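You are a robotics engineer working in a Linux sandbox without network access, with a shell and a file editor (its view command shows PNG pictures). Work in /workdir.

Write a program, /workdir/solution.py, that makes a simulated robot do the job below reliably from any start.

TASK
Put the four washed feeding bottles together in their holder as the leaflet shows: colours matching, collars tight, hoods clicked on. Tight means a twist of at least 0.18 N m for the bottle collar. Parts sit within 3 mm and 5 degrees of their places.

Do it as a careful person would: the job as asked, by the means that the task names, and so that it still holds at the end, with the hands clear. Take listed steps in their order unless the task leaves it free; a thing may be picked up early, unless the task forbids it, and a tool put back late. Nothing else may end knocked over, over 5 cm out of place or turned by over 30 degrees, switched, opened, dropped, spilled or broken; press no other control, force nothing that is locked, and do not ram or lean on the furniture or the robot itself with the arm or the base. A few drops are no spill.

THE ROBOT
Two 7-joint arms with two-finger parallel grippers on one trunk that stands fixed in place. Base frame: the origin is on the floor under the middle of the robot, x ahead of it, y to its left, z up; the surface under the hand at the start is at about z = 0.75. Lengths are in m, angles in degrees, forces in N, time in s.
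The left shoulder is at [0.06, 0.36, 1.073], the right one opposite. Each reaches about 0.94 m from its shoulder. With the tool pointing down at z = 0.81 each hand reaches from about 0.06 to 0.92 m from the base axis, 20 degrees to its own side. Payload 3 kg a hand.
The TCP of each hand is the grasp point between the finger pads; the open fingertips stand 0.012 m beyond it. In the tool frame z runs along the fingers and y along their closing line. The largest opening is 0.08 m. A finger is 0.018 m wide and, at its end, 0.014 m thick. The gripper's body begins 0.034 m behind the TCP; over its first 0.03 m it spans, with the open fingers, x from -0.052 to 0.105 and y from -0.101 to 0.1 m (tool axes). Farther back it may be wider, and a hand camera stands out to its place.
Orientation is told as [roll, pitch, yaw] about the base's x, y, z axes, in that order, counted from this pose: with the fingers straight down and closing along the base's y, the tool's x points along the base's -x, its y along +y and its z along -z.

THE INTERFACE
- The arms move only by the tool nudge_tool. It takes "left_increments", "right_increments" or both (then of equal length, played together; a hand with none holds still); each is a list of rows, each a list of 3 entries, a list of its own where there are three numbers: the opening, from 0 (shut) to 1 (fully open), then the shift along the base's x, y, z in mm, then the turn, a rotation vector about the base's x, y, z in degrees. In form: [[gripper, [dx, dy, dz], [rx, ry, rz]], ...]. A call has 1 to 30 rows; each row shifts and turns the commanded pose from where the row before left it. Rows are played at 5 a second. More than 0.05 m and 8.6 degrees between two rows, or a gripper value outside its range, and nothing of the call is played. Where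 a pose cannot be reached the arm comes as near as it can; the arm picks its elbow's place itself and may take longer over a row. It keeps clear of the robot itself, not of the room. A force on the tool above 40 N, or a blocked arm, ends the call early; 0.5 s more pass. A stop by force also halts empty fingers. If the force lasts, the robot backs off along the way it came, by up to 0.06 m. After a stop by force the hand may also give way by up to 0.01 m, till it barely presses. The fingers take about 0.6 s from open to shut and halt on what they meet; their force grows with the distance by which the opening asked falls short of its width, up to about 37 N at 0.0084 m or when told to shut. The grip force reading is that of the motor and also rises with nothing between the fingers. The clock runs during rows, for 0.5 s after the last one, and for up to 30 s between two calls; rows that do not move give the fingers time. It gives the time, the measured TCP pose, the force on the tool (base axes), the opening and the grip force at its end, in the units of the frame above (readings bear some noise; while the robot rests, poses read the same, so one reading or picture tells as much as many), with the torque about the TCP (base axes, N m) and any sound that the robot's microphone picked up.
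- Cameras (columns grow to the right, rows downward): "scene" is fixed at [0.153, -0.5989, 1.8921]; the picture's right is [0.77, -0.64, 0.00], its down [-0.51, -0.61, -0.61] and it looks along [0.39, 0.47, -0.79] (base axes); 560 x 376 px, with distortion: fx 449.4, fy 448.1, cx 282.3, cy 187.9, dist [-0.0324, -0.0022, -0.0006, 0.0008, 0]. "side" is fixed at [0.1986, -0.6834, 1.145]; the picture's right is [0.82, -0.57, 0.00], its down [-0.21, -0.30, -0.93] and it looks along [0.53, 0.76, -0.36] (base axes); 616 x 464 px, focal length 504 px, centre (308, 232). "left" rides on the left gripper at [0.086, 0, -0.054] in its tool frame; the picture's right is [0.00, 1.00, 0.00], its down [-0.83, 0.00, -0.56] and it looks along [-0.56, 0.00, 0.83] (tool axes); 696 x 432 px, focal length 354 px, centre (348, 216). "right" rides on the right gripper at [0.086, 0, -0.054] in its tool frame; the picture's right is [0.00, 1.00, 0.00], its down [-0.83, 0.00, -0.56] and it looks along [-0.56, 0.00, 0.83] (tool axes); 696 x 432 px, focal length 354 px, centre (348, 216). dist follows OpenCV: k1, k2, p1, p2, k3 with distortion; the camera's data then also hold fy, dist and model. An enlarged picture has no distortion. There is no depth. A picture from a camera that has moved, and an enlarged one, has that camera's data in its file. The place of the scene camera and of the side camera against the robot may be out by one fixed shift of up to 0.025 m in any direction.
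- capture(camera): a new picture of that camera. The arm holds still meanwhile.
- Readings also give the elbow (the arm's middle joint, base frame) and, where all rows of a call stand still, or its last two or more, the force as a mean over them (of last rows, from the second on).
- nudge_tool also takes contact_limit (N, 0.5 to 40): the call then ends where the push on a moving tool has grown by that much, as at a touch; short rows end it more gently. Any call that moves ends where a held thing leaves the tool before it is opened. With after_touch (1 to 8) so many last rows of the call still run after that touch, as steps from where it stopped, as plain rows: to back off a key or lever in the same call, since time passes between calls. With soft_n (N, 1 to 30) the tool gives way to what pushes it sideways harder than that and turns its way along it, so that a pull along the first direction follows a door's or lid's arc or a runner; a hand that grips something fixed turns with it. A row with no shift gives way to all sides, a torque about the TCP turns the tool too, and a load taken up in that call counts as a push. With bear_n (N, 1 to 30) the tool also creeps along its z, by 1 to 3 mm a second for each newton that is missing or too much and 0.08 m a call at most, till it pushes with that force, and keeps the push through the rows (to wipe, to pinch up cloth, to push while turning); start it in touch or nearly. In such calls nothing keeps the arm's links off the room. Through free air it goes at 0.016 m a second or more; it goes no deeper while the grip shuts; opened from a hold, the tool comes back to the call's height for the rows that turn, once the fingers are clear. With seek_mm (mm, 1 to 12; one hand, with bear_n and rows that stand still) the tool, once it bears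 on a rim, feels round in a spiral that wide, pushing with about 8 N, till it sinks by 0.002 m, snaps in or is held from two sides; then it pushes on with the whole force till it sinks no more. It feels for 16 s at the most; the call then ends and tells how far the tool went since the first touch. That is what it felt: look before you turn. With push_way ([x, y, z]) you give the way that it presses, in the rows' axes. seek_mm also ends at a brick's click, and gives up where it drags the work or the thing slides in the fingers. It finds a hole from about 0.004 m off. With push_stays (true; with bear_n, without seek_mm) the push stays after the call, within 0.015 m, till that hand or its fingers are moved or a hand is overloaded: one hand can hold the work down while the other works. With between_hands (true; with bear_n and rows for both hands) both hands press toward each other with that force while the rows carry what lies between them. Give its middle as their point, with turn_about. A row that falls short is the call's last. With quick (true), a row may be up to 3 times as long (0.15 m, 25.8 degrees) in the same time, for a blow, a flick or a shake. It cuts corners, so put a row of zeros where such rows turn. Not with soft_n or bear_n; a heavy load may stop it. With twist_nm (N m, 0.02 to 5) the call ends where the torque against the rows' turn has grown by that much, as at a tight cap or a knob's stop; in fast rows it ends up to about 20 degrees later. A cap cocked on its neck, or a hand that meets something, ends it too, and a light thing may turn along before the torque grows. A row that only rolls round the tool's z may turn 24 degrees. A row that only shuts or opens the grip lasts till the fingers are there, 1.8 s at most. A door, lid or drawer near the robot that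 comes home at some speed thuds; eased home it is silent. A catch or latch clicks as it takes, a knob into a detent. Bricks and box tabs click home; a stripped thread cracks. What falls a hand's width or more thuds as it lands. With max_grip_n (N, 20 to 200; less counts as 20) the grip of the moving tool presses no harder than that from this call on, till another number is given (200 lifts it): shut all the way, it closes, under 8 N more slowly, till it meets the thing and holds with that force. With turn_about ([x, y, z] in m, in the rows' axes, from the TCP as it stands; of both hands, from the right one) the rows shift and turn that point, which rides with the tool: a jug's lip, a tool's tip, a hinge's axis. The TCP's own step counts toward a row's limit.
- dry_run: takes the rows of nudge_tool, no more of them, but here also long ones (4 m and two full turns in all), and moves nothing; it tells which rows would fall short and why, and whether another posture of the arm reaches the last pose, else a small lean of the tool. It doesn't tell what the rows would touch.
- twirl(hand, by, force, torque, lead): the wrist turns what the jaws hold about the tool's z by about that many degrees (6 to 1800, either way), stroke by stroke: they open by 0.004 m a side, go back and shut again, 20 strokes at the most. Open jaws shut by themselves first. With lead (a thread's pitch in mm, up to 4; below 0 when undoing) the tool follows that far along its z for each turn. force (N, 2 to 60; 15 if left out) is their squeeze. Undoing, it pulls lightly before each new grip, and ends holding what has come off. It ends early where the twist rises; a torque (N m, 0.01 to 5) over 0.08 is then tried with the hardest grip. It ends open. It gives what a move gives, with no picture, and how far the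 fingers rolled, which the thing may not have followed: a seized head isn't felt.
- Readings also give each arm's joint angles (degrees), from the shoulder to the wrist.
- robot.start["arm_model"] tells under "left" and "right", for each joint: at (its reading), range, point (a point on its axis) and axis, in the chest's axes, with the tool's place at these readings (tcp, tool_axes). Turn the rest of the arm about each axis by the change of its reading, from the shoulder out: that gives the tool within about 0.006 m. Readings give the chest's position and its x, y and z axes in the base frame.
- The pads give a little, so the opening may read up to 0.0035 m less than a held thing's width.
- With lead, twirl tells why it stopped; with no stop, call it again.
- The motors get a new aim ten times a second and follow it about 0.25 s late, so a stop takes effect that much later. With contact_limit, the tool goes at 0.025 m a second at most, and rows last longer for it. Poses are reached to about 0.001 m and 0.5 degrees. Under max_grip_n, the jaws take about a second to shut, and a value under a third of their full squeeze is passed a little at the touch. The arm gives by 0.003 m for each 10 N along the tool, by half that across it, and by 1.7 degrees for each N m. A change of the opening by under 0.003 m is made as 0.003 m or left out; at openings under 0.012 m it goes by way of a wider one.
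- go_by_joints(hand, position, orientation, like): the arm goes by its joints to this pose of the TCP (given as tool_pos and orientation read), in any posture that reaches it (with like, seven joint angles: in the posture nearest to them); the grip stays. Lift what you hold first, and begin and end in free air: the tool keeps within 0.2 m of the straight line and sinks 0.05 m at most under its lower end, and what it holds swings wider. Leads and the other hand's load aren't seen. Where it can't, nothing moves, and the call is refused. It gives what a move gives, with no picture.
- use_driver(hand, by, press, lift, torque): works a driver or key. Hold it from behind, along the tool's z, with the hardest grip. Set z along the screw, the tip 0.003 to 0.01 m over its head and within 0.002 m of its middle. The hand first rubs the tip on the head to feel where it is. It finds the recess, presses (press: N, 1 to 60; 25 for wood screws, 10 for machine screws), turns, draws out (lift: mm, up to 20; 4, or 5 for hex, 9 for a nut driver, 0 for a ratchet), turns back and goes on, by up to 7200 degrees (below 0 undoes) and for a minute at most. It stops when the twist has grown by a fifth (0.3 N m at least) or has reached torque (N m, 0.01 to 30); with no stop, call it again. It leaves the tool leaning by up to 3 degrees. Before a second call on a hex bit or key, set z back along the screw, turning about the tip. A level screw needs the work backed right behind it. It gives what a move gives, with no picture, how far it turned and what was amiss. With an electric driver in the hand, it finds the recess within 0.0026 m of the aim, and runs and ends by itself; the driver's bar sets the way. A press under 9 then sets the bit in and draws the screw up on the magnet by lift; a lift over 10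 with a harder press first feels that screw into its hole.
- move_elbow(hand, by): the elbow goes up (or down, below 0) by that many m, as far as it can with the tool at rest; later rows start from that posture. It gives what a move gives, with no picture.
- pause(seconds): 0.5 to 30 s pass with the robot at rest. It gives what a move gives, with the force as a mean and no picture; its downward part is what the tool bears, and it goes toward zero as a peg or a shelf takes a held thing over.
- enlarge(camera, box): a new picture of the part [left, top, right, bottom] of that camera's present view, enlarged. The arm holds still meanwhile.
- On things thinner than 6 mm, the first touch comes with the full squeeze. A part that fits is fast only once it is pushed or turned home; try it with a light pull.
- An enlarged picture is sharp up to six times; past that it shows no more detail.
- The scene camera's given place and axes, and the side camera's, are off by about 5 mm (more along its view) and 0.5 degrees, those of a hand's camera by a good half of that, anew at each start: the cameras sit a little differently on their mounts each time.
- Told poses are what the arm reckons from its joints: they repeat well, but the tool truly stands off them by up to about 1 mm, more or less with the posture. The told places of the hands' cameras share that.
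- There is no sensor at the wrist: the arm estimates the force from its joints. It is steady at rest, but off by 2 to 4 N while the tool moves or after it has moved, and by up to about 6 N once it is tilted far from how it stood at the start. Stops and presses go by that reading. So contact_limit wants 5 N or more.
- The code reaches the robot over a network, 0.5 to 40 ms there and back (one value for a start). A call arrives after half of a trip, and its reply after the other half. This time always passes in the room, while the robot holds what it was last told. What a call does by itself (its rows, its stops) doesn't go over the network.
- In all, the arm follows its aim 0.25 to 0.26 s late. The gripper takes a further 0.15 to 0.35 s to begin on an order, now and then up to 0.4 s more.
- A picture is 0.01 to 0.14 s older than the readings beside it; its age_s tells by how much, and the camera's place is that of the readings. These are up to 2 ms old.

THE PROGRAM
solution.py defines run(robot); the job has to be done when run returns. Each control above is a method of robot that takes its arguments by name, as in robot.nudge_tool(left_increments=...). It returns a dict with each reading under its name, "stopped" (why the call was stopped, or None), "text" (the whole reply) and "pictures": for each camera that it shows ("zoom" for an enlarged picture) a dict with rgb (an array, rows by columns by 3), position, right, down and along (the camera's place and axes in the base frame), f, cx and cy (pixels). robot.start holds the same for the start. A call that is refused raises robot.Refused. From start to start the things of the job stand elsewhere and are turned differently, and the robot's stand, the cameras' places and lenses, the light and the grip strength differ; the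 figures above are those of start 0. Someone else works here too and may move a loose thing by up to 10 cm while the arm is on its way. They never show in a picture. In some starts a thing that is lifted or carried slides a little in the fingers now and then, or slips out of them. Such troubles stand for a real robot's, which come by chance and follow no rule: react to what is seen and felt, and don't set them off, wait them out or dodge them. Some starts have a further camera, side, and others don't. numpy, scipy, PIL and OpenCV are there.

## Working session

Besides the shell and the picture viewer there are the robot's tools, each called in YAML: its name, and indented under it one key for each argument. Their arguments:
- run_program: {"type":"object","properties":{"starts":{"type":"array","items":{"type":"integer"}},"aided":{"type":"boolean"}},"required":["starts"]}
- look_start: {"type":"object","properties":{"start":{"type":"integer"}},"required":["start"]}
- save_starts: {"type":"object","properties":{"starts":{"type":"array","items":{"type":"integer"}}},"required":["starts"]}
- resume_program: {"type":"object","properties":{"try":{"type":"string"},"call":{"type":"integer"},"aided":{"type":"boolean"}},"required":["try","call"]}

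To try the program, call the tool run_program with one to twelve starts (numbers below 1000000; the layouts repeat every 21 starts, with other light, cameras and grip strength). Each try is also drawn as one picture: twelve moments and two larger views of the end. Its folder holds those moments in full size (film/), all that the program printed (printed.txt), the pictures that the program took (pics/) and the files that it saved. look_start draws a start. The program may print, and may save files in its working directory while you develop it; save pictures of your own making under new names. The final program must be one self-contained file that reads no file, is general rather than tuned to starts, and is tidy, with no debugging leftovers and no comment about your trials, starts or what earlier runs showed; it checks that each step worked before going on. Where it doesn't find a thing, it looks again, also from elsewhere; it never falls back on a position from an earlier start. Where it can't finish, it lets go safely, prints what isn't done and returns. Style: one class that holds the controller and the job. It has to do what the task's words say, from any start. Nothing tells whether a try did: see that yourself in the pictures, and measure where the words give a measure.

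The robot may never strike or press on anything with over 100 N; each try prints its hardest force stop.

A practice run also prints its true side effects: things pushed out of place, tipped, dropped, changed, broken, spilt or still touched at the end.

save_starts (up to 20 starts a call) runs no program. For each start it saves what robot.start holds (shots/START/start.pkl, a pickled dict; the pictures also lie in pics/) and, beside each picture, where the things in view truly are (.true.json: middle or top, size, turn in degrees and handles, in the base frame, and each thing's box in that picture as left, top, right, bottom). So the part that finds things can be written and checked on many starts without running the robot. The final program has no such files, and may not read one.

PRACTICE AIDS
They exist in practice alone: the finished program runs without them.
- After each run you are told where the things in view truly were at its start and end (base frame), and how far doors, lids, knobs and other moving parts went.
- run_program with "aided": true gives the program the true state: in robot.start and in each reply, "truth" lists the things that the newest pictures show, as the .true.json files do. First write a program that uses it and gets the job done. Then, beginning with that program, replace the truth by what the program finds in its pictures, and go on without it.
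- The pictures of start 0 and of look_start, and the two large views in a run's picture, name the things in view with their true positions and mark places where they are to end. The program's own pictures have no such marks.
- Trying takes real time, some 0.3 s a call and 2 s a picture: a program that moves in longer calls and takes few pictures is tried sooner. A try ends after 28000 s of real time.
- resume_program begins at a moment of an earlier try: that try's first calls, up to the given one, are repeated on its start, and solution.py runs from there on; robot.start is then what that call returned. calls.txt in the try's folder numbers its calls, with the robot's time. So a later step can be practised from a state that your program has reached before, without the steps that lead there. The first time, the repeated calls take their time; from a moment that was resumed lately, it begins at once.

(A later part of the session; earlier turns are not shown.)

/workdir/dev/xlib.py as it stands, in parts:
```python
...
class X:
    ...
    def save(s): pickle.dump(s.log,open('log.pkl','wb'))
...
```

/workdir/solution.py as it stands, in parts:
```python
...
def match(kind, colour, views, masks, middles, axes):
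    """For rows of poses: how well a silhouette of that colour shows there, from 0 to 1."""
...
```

View /workdir/dev/mont.png

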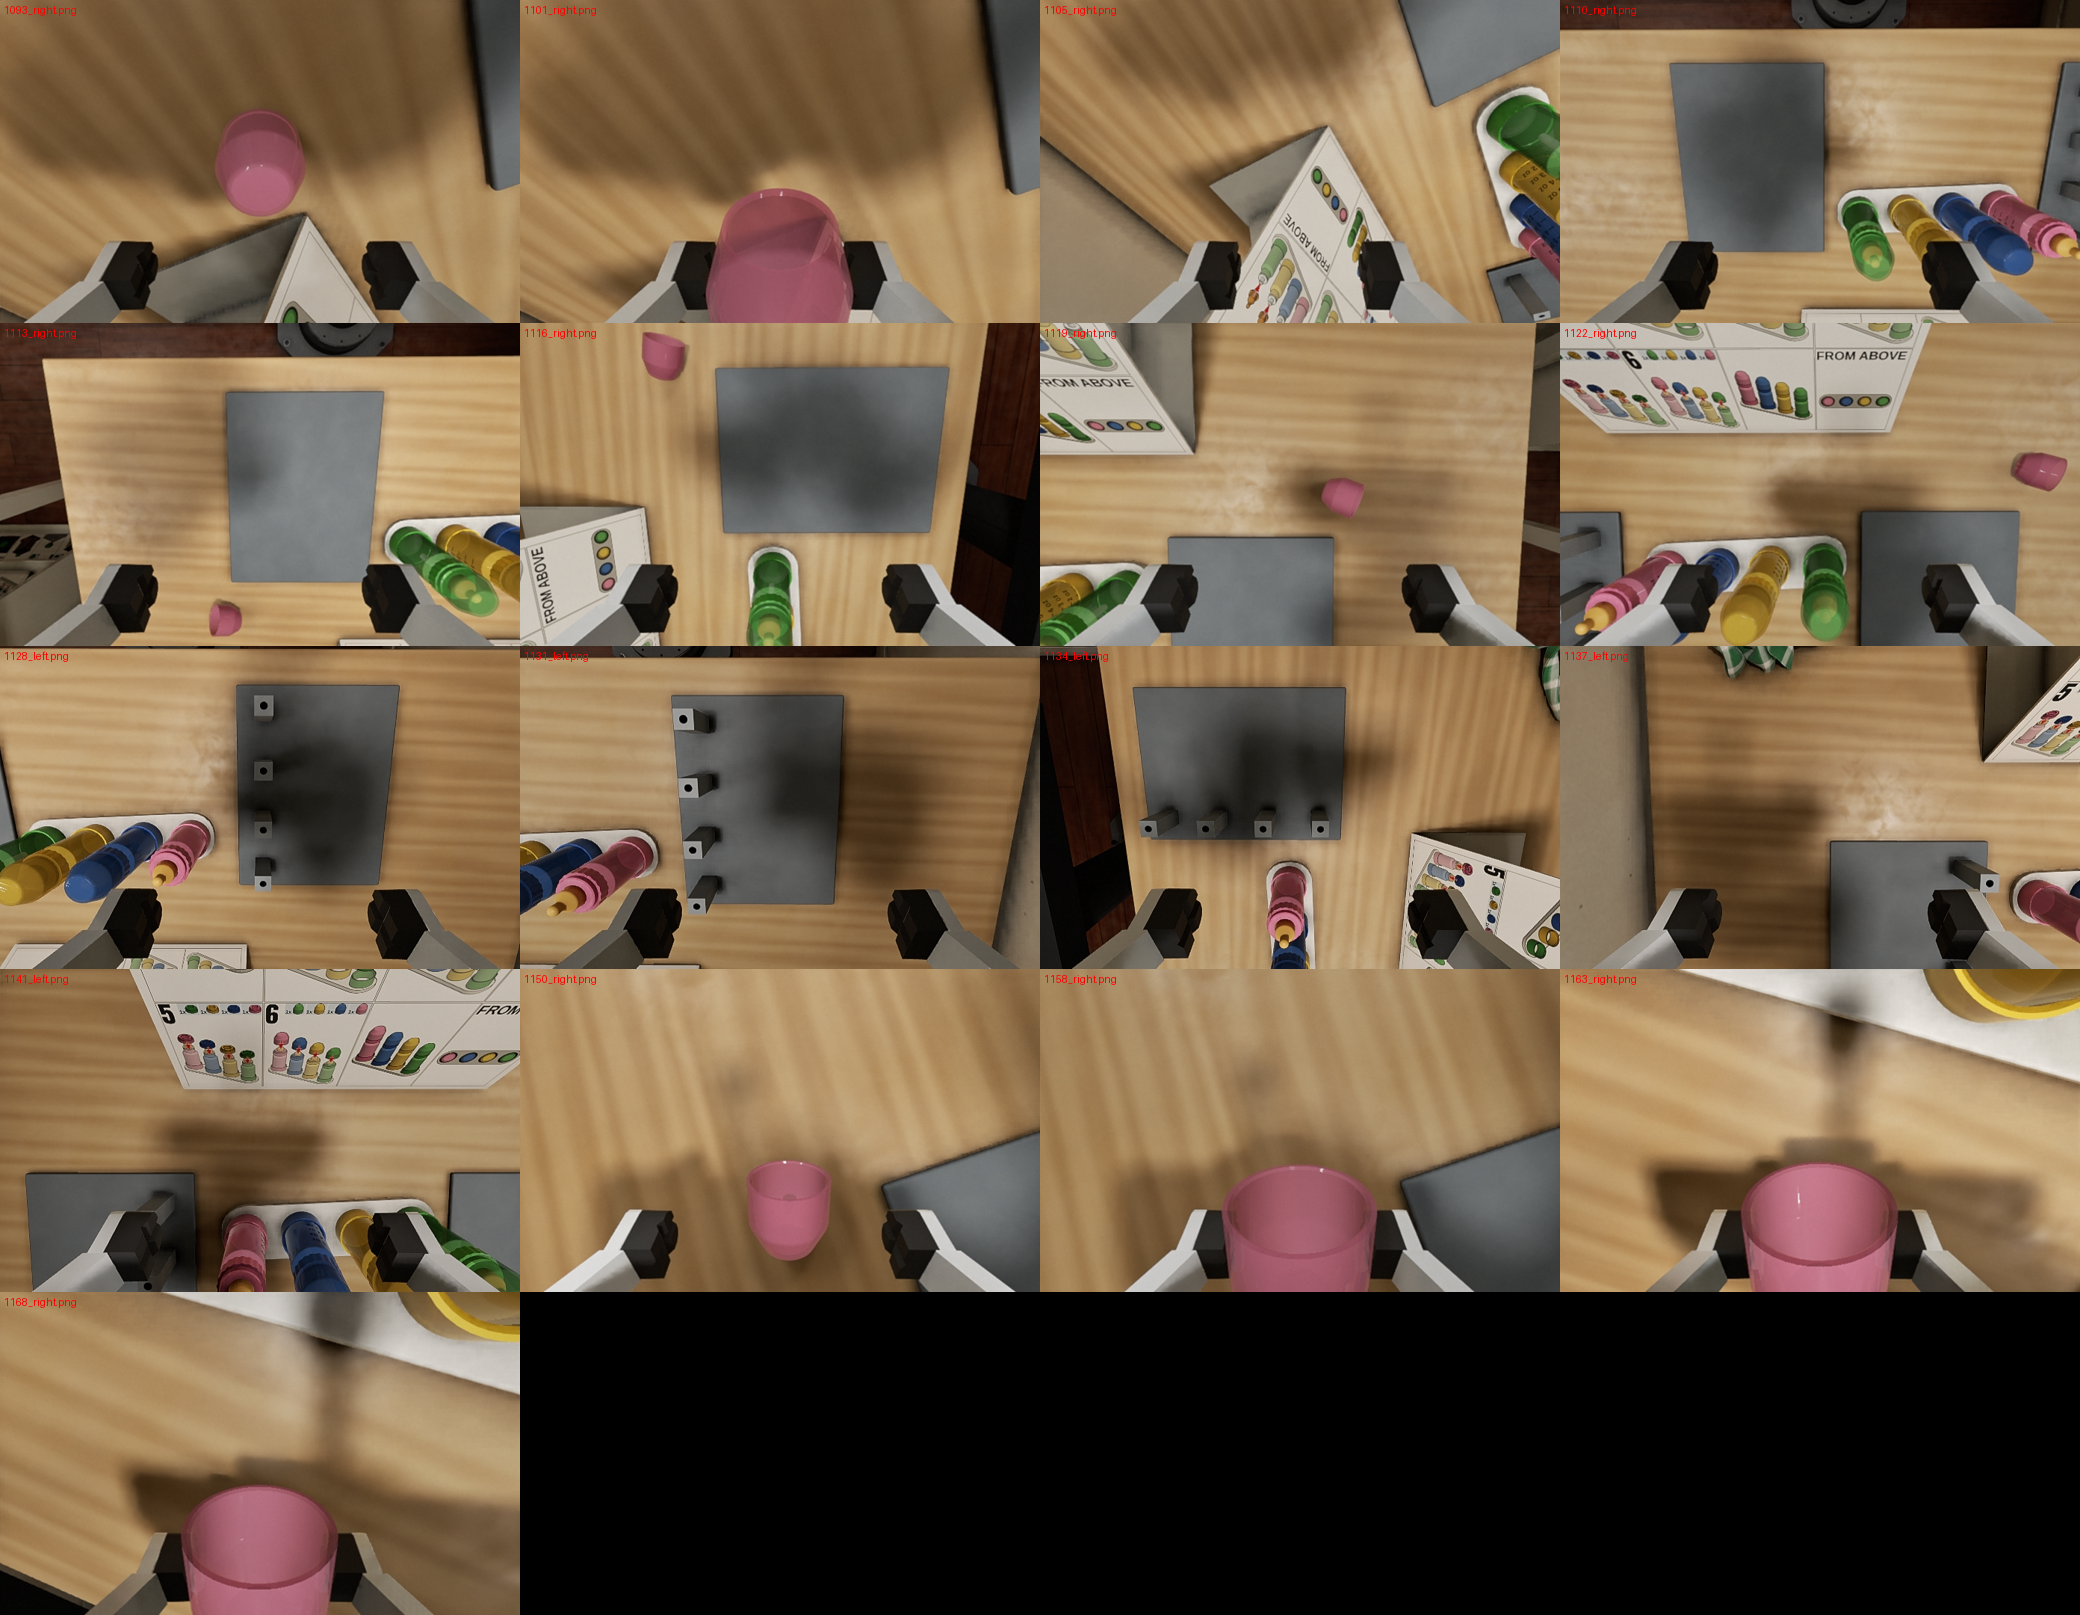

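```bash
cd /workdir; grep -n -i "hood" runs/034_start278/log.txt | head -30 | cut -c1-200; head -3 runs/045_start388/trace.txt | cut -c1-400; sed -n 884,906p runs/045_start388/trace.txt | cut -c1-260
```

```text
294:[1004 t1802] STEP hood wall 3666 cpu 251
296:[1006 t1807]  take right hood/yellow [ 665.6 -359.6  754.1] t11 q0.71 slant 0 w0.048600000000000004
298:[1016 t1826]    seen hood/yellow [ 664.2 -360.2  754.6] t11 q0.68 moved [-1.1 -0.5  0.5]  tool [11.0, 1.2, 0.7] w 0.0476 7.9
307:[1035 t1854]    seated hood/yellow [615.9  32.5 874.8] t0 q0.73 off [-0.7 -0.   0.3] 
308:[1035 t1854] STEP hood wall 3773 cpu 258
309:[1035 t1854]  take right hood/blue [ 561.5 -339.7  757.4] t1 q0.75 slant 0 w0.048600000000000004
312:[1046 t1873]    seen hood/blue [ 560.7 -339.8  757.9] t1 q0.68 moved [-0.6 -0.4  0.4]  tool [-0.2, 0.7, 0.0] w 0.0476 9.9
321:[1065 t1900]    seated hood/blue [611.4 110.2 874.5] t1 q0.76 off [-0.4 -0.4 -0. ] 
322:[1065 t1900] STEP hood wall 3869 cpu 263
323:[1065 t1900]  take right hood/green [ 412.4 -354.7  754.9] t13 q0.80 slant 15 w0.048600000000000004
325:[1075 t1919]    seen hood/green [ 411.8 -355.9  755.2] t11 q0.69 moved [-0.4 -0.7  0.3]  tool [8.5, 7.4, 48.2] w 0.0479 7.6
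334:[1094 t1946]    seated hood/green [620.7 -45.1 874.7] t0 q0.59 off [-0.4 -0.2  0.2] 
335:[1094 t1946] STEP hood wall 3962 cpu 267
336:[1094 t1946]  take right hood/pink [ 814.6 -210.   750.4] t0 q0.60 slant -15 w0.048600000000000004
338:[1104 t1963]    seen hood/pink [ 813.5 -210.5  750.4] t0 q0.74 moved [-1.3 -0.7 -0.1]  ERR [-0.6 -0.6 -0.3] tilt 0 tool [-0.5, -15.3, 60.2] w 0.0479 7.2
341:[1111 t1969]    lost hood/pink [722.6 -35.9 979.1] t5 q0.17 0.0458 0.0
343:Setback: the hood is not in the right hand
346:[1145 t2016] STEP hood wall 4066 cpu 285
347:[1145 t2016]  take right hood/pink [752.2 -88.2 750.7] t1 q0.56 slant 15 w0.048600000000000004
350:[1157 t2055]    seen hood/pink [751.3 -88.3 750.9] t0 q0.69 moved [-0.5 -0.1  0.2]  ERR [ 0.2 -0.4  0.2] tilt 0 tool [0.0, 14.8, -15.0] w 0.0476 6.9
359:[1176 t2082]    seated hood/pink [607.2 189.3 875.2] t0 q0.81 off [-0.4  0.5  0.7]  ERR [0.1 0.3 0.5] tilt 0
1 nudge_tool 2.8 [0.349, 0.3899, 1.1494] [-0.1, -0.2, 0.0] [0.1, -50.4, -4.4, 149.8, -3.4, 80.4, -2.2] [-0.1311, 0.3669, 1.3381] [-1.8, -1.9, 1.8] [0.16, -0.48, 0.07] 0.08 0.0
2 nudge_tool 5.7 [0.3499, -0.3901, 1.1502] [0.0, -0.1, 0.0] [0.5, -50.2, -4.7, 149.5, -3.6, 80.5, -2.0] [-0.1302, -0.3681, 1.338] [0.6, -0.8, -0.1] [0.14, -0.15, 0.09] 0.08 0.2
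3 nudge_tool 8.8 [0.5731, 0.0498, 1.1296] [0.0, 11.9, 0.0] [13.7, 14.7, 17.9, 89.7, 1.7, 86.4, 31.1] [0.2061, 0.298, 1.359] [-1.1, -2.3, 2.5] [0.02, -0.22, 0.14] 0.08 0.0
```

```bash
cd /workdir; grep -h -i "hood" runs/045_start388/log.txt | head -30 | cut -c1-200; sed -n 1,80p dev/logging_tail.py
```

```text
[874 t1606] STEP hood wall 3950 cpu 343
[876 t1611]  take right hood/yellow [ 534.4 -297.2  758.5] t1 q0.56 slant 0 w0.048600000000000004
[886 t1629]    seen hood/yellow [ 534.5 -296.2  758.5] t0 q0.62 moved [-0.1  0.7  0.1]  tool [0.3, -0.4, 0.1] w 0.0478 7.5
[905 t1656]    seated hood/yellow [604.9  41.6 874.9] t0 q0.72 off [-0.7  0.2  0.4] 
[905 t1656] STEP hood wall 4077 cpu 351
[905 t1656]  take right hood/blue [ 614.4 -297.6  758.4] t1 q0.65 slant 0 w0.048600000000000004
[915 t1675]    seen hood/blue [ 614.4 -296.2  758.6] t1 q0.65 moved [-0.4  0.9  0.2]  tool [0.3, -0.5, 0.1] w 0.0478 9.1
[934 t1702]    seated hood/blue [605.3 119.2 874.3] t1 q0.71 off [-0.4 -0.1 -0.2] 
[934 t1702] STEP hood wall 4195 cpu 357
[934 t1702]  take right hood/green [ 436.  -331.6  758.3] t2 q0.70 slant 0 w0.048600000000000004
[944 t1720]    seen hood/green [ 435.7 -331.1  758.2] t1 q0.75 moved [-0.8 -0.1 -0. ]  tool [-0.1, 0.8, 44.3] w 0.048 7.1
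[963 t1747]    seated hood/green [604.8 -36.6 874.8] t0 q0.59 off [-0.3 -0.2  0.3] 
[963 t1747] STEP hood wall 4307 cpu 363
[963 t1747]  take right hood/pink [ 693.4 -334.   758.7] t1 q0.68 slant -15 w0.048600000000000004
[973 t1765]    seen hood/pink [ 692.8 -333.5  758.6] t1 q0.72 moved [-0.8 -0.1 -0.1]  ERR [-1.6 -0.6 -0. ] tilt 1 tool [-0.8, -15.8, 45.6] w 0.0478 7.1
[992 t1793]    seated hood/pink [607.3 196.1 874.7] t0 q0.73 off [-0.4 -0.5  0.2]  ERR [-0.7 -0.8  0. ] tilt 0


# ================= development logging =================
import pickle, time, traceback, os
np.set_printoptions(precision=4, suppress=True, linewidth=200)
_J = Record(job=None, n=0, calls=0, quiet=0, t0=time.time(), worst={})
import builtins
def print(*a):
    line = ' '.join(map(str, a))
    with open('log.txt', 'a') as f: f.write(line + '\n')
    if line.startswith(('Setback', 'Not done', 'All four', 'The hands', 'Traceback')): builtins.print((_t() + ' ' + line)[:130])
def _t(): return f"[{_J.calls} t{_J.job.state['clock']:.0f}]"
def _d(p): return f"{p.kind}/{p.colour} {(p.p / MM).round(1)} t{tilt_of(p.a):.0f} q{p.quality:.2f}"
def _draw(v, parts, name):
    im = np.clip(v.rgb * v.lens.gain, 0, 255).astype(np.uint8)
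    for p in parts:
        if p.kind == 'box': continue
        P, N, T, s = outline(p, v.eye, max(1.5 * MM, np.linalg.norm(p.p - v.eye) / 70)); k = ~hidden(P, v.eye, [o for o in parts if o is not p and o.kind != 'box'])
        for (x, y), f in zip(project(v, P[k]), s[k]):
            if abs(x) < 3000 and abs(y) < 3000: cv2.circle(im, (int(x * 16), int(y * 16)), 12, (255, 0, 0) if f else (0, 255, 255), -1, cv2.LINE_AA, 4)
    cv2.putText(im, name, (4, 16), 0, .55, (255, 0, 255), 2)
    cv2.imwrite(f'v_{name}.jpg', im[..., ::-1], [cv2.IMWRITE_JPEG_QUALITY, 80])
class _Counted:
    def __init__(s, r): s.r = r; s.start = r.start; s.Refused = r.Refused
    def __getattr__(s, n):
        def f(**k):
            _J.calls += 1; r = getattr(s.r, n)(**k)
            _J.text = r['text']
            if r.get('truth'): _J.truth = r['truth']
            if n not in ('capture', 'dry_run'):
                with open('trace.txt', 'a') as f: f.write(f"{_J.calls} {n} {r['clock']:.1f} " + ' | '.join(' '.join(str(r[h + c]) for c in ('_tool_pos', '_orientation', '_joint angles', '_elbow', '_force', '_torque', '_gripper_width', '_grasp_force')) for h in SIDE if h + '_increments' in k or k.get('hand') == h) + '\n')
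            return r
        return f
def _truth(p):
    T = [t for t in getattr(_J, 'truth', []) if {'bottle': 'feeding', 'ring': 'xx'}.get(p.kind, p.kind) in t['name']]
    if not T: return ''
    t = min(T, key=lambda t: np.linalg.norm(middle(p) - t['centre'])); e = (middle(p) - t['centre']) / MM
    return f" ERR {e.round(1)} tilt {t['tilt']}" if np.linalg.norm(e) < 25 else ''
class Logged(BottleAssembly):
    def __init__(s, robot):
        super().__init__(_Counted(robot)); _J.job = s; s.last = None; s.inhand = []
    def call(s, control, **k):
        st = super().call(control, **k)
        if st or s.state.get('heard'):
            h = k.get('hand') or [h for h in SIDE if h + '_increments' in k][0]
            print(_t(), '   stop', (st or '')[:130].split('; the comm')[0], s.state.get('heard'), s.state[h + '_tool_pos'], 'F', s.state[h + '_force'], 'w', s.state[h + '_gripper_width'])
        return st
    def flush(s):
        if s.last:
            v, name = s.last; s.last = None; _draw(v, s.loose + sum(s.stacks.values(), []) + s.inhand, name); s.inhand = []
    def play(s, hand, steps, **k):
        s.flush(); r = super().play(hand, steps, **k)
        if 'bear_n' in k: print(_t(), '   bear', k, s.state[hand + '_tool_pos'], 'F', s.state[hand + '_force'], 'w', s.state[hand + '_gripper_width'], [l[:200] for l in s.state['text'].split('\n') if not l.startswith(('left', 'right', 'chest', 'clock', 'truth'))] if 'seek_mm' in k else '')
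        return r
    def look(s, hand):
        v = super().look(hand); v.n = _J.calls; v.hand = hand; s.last = v, f'{_J.calls:04d}'
        _J.views[v.n] = (hand, v.tool, v.opening); return v
    def get_bearings(s):
        s.bearings = getattr(s, 'bearings', 0) + 1
        if s.bearings > 9 or time.time() - _J.t0 > 6000: raise KeyboardInterrupt
        super().get_bearings()
    def tour(s):
        s.views = super().tour(); return s.views
    def survey(s):
        t = time.process_time(); super().survey()
        print(_t(), 'SURVEY', s.centre(), len(s.fixtures) - 3, 'blocks; wanted', s.wanted(), f'cpu {time.process_time() - t:.0f}', [(l.shift / MM).round(1) for l in s.lenses.values()])
        print('   weak:', [_d(p) + f' s{getattr(p, "score", 0):.2f}' for p in s.loose if p.quality < .35 or getattr(p, 'score', 1) < .65])
        for v in s.views: _draw(v, s.loose + sum(s.stacks.values(), []), f'{v.n:04d}')
        s.last = None; s.dump()
    def dump(s):
        pickle.dump({k: v for k, v in vars(s).items() if k not in ('robot', 'state', 'views', 'last', 'inhand', 'floor') and not callable(v)}, open(f'state_{_J.calls:04d}.pkl', 'wb'))
        if _J.floor is not s.floor: pickle.dump(s.floor, open(f'floor_{_J.calls:04d}.pkl', 'wb')); _J.floor = s.floor
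        pickle.dump(_J.views, open('views.pkl', 'wb'))
    def next_step(s):
        s.flush(); s.dump(); print(_t(), 'STEP', s.left_to_do()[0][0], f'wall {time.time() - _J.t0:.0f} cpu {time.process_time():.0f}')
        if os.path.exists('/workdir/dev/STOP_AT') and s.left_to_do()[0][0] in open('/workdir/dev/STOP_AT').read(): raise KeyboardInterrupt
        try: super().next_step()
        except Exception: s.flush(); s.dump(); print(_t(), 'FAILED'); raise
    def close_on(s, part, costs):
        row, column = np.unravel_index(costs.argmin(), costs.shape); hand, hold = list(SIDE)[row], HOLDS[part.kind][column]
```

```bash
cd /workdir; cat > dev/mont2.py <<'E'
import sys,glob
from PIL import Image, ImageDraw
fs=[]
for a in sys.argv[1:]:
    d,ns=a.split(':')
    for n in ns.split(','): fs+=glob.glob(f'runs/{d}/pics/{n}_*.png')
cols=4;W,H=440,273
im=Image.new('RGB',(W*cols,H*((len(fs)+cols-1)//cols)))
for k,f in enumerate(fs):
    t=Image.open(f).convert('RGB').resize((W,H)); ImageDraw.Draw(t).text((4,4),f[5:],fill=(255,0,0)); im.paste(t,(W*(k%cols),H*(k//cols)))
im.save('dev/mont.png')
E
ls runs/046_start411/pics | grep png | sort -n | tail -62 | tr '\n' ' '; python3 dev/mont2.py 046_start404:1182,1196,1227,1235,1242,1253,1295,1310 046_start411:1186,1194,1201,1214,1371,1379
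```

```text
1127_left.png 1133_right.png 1136_right.png 1139_right.png 1142_right.png 1145_right.png 1151_right.png 1154_right.png 1157_right.png 1160_right.png 1163_right.png 1170_left.png 1173_left.png 1176_left.png 1179_left.png 1182_left.png 1189_left.png 1197_left.png 1204_left.png 1217_left.png 1223_right.png 1227_right.png 1230_right.png 1233_right.png 1236_right.png 1242_left.png 1245_left.png 1248_left.png 1251_left.png 1254_left.png 1260_left.png 1263_left.png 1266_left.png 1269_left.png 1272_left.png 1278_right.png 1281_right.png 1284_right.png 1287_right.png 1290_right.png 1297_left.png 1300_left.png 1303_left.png 1306_left.png 1309_left.png 1315_right.png 1318_right.png 1321_right.png 1324_right.png 1327_right.png 1333_right.png 1336_right.png 1339_right.png 1342_right.png 1345_right.png 1351_left.png 1354_left.png 1358_left.png 1361_left.png 1364_left.png 1371_left.png 1379_left.png 
```

View /workdir/dev/mont.png

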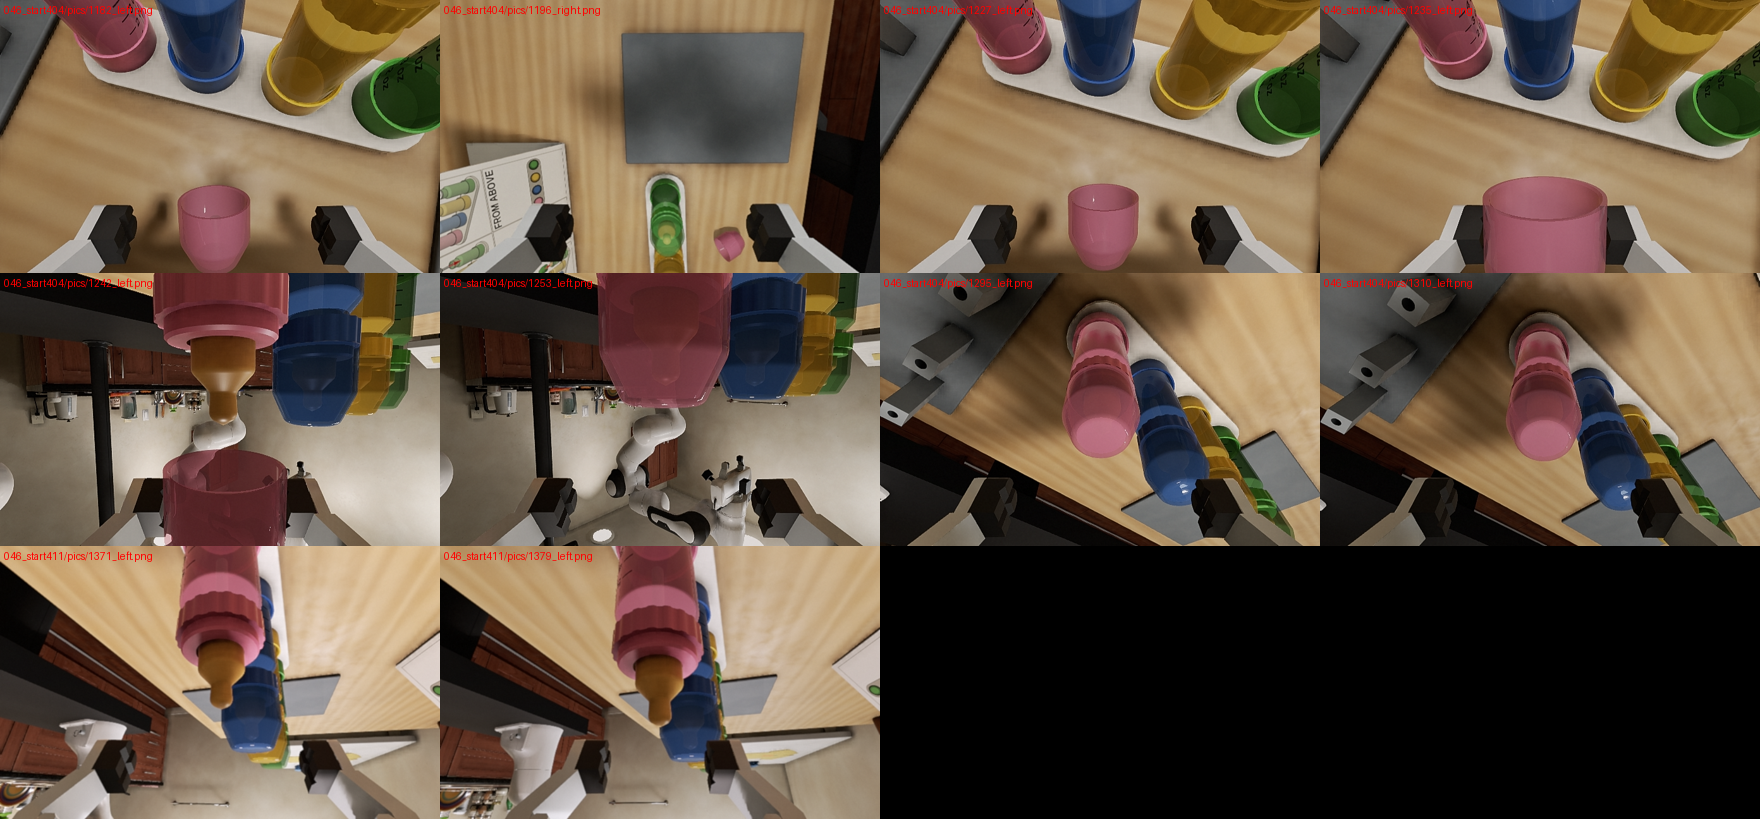

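```bash
cd /workdir; ls runs/046_start402/film; python3 - <<'E'
import glob,re
from PIL import Image, ImageDraw
ns=[402,403,405,407,408,410,412,414,419,399,404]
W,H=440,273
im=Image.new('RGB',(W*4,H*6))
for k,n in enumerate(ns):
    d=f'runs/046_start{n}'
    film=Image.open(d+'/film.png').convert('RGB')
    fs=sorted(glob.glob(d+'/film/*.png'))
    last=sorted(glob.glob(d+'/pics/*.png'),key=lambda f:int(re.match(r'\d+',f.split('/')[-1]).group()))[-1]
    a=film.crop((960,400,1280,600)).resize((W,H),Image.LANCZOS); b=Image.open(last).convert('RGB').resize((W,H))
    ImageDraw.Draw(b).text((4,4),str(n),fill=(255,0,0))
    x,y=(k%2)*2*W,(k//2)*H
    im.paste(a,(x,y)); im.paste(b,(x+W,y))
im.save('dev/mont.png')
E
for n in 399 402 403 404 405 407 408 410 411 412 414 419; do echo $n $(tail -1 runs/046_start$n/printed.txt) $(cmp runs/046_start$n/solution.py solution.py && echo same); done
```

```text
00_0s.png
01_37s.png
02_116s.png
03_166s.png
04_231s.png
05_380s.png
06_532s.png
07_814s.png
08_956s.png
09_1122s.png
10_1381s.png
11_1579s.png
399 All four bottles are put together. same
402 All four bottles are put together. same
403 All four bottles are put together. same
404 All four bottles are put together. same
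405 All four bottles are put together. same
407 All four bottles are put together. same
408 All four bottles are put together. same
410 All four bottles are put together. same
411 Not done: hood (pink) same
412 All four bottles are put together. same
414 All four bottles are put together. same
419 All four bottles are put together. same
```

View /workdir/dev/mont.png

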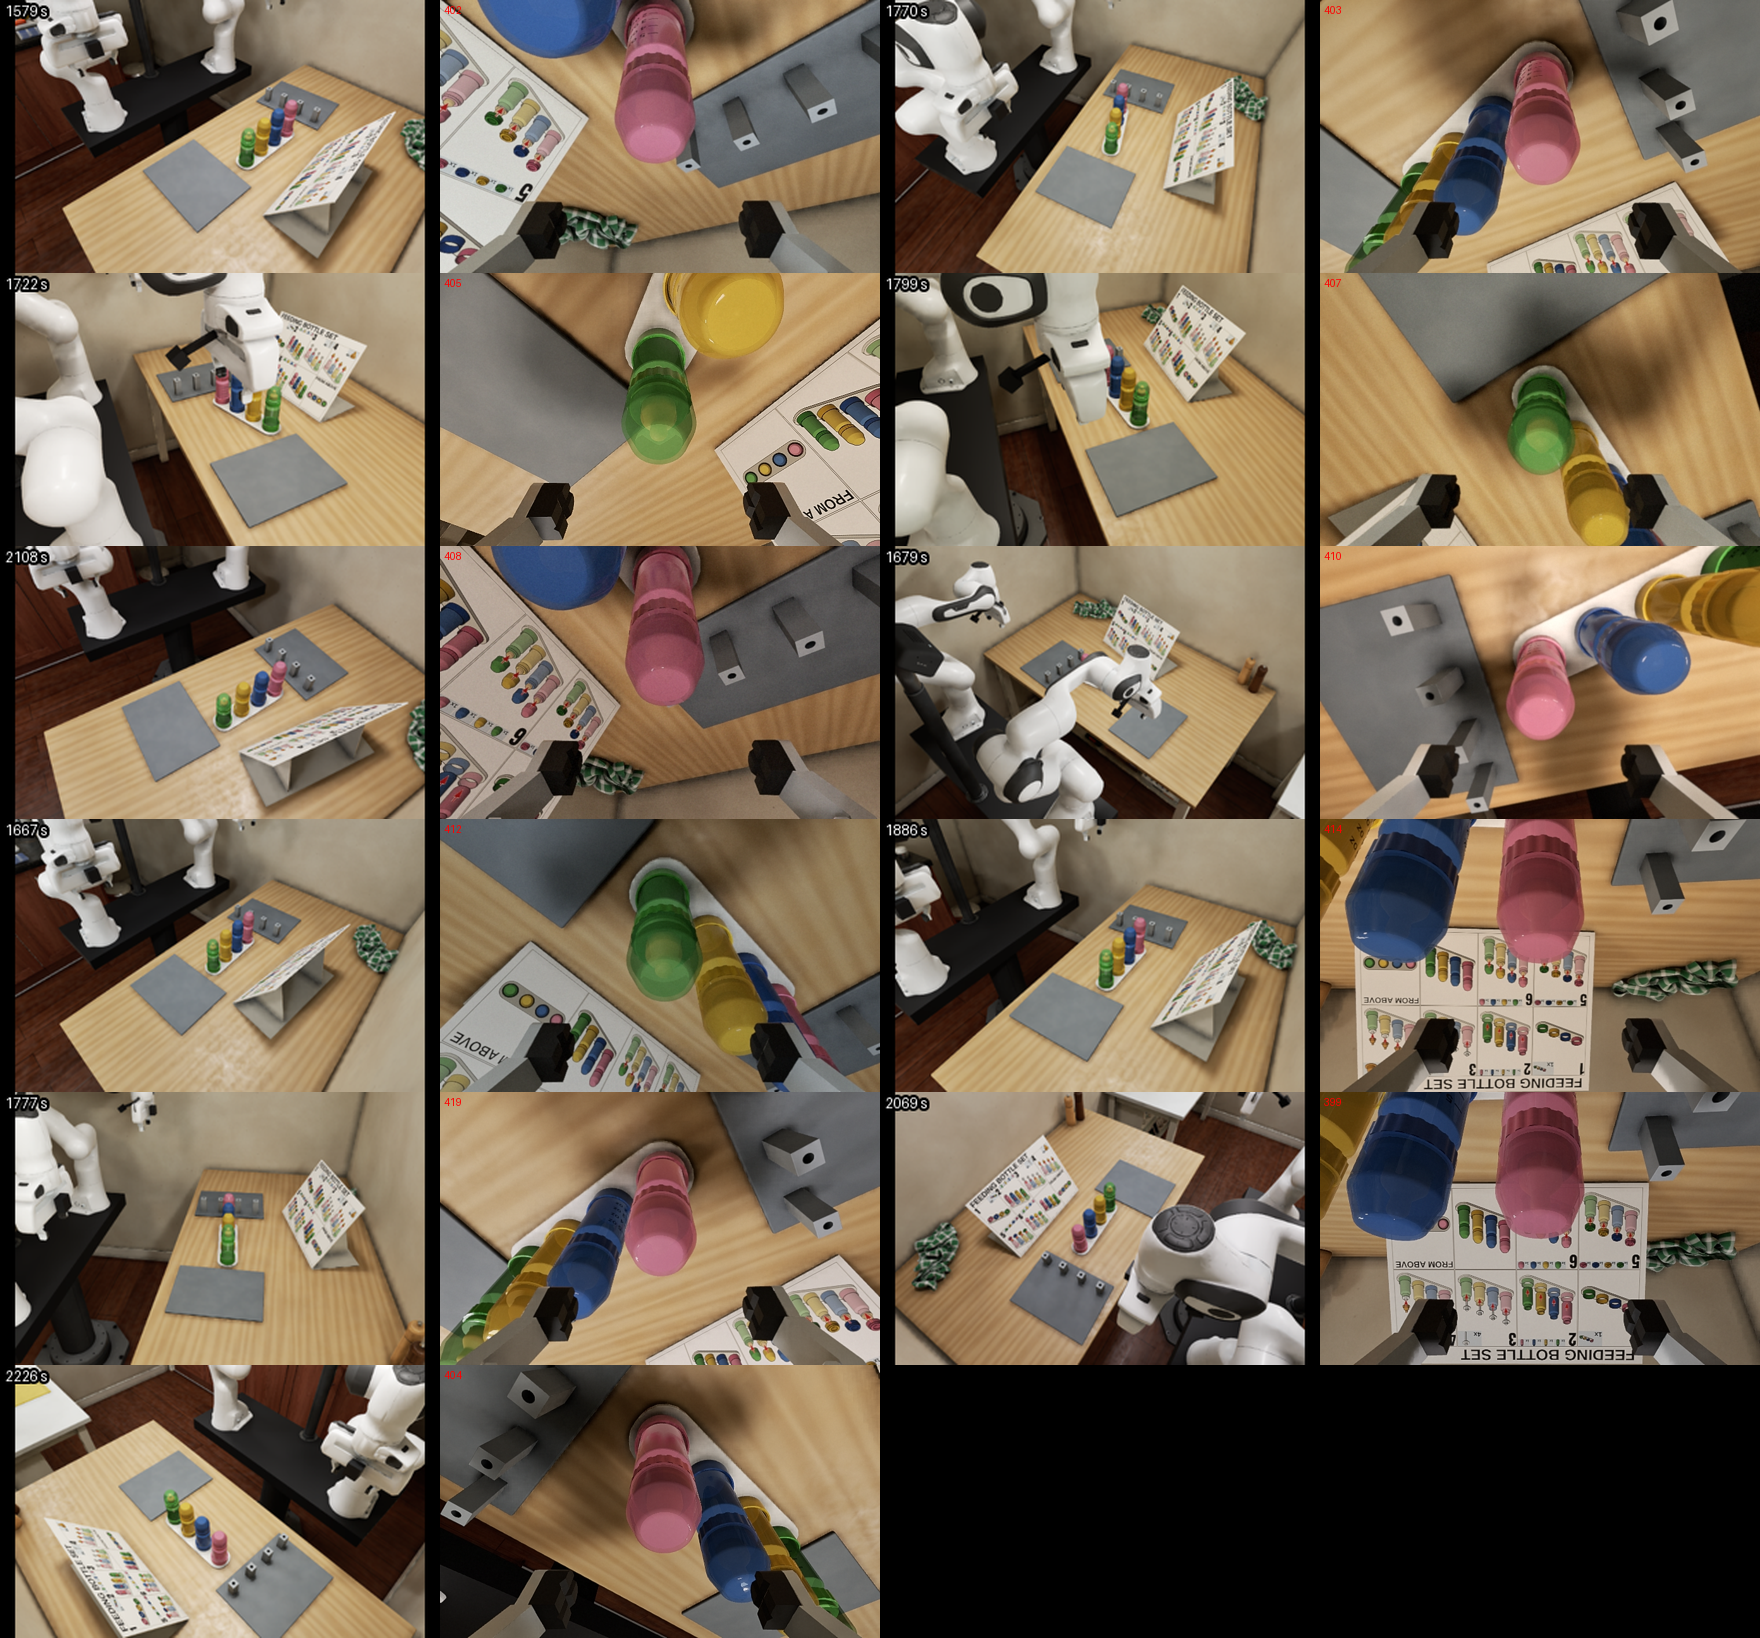

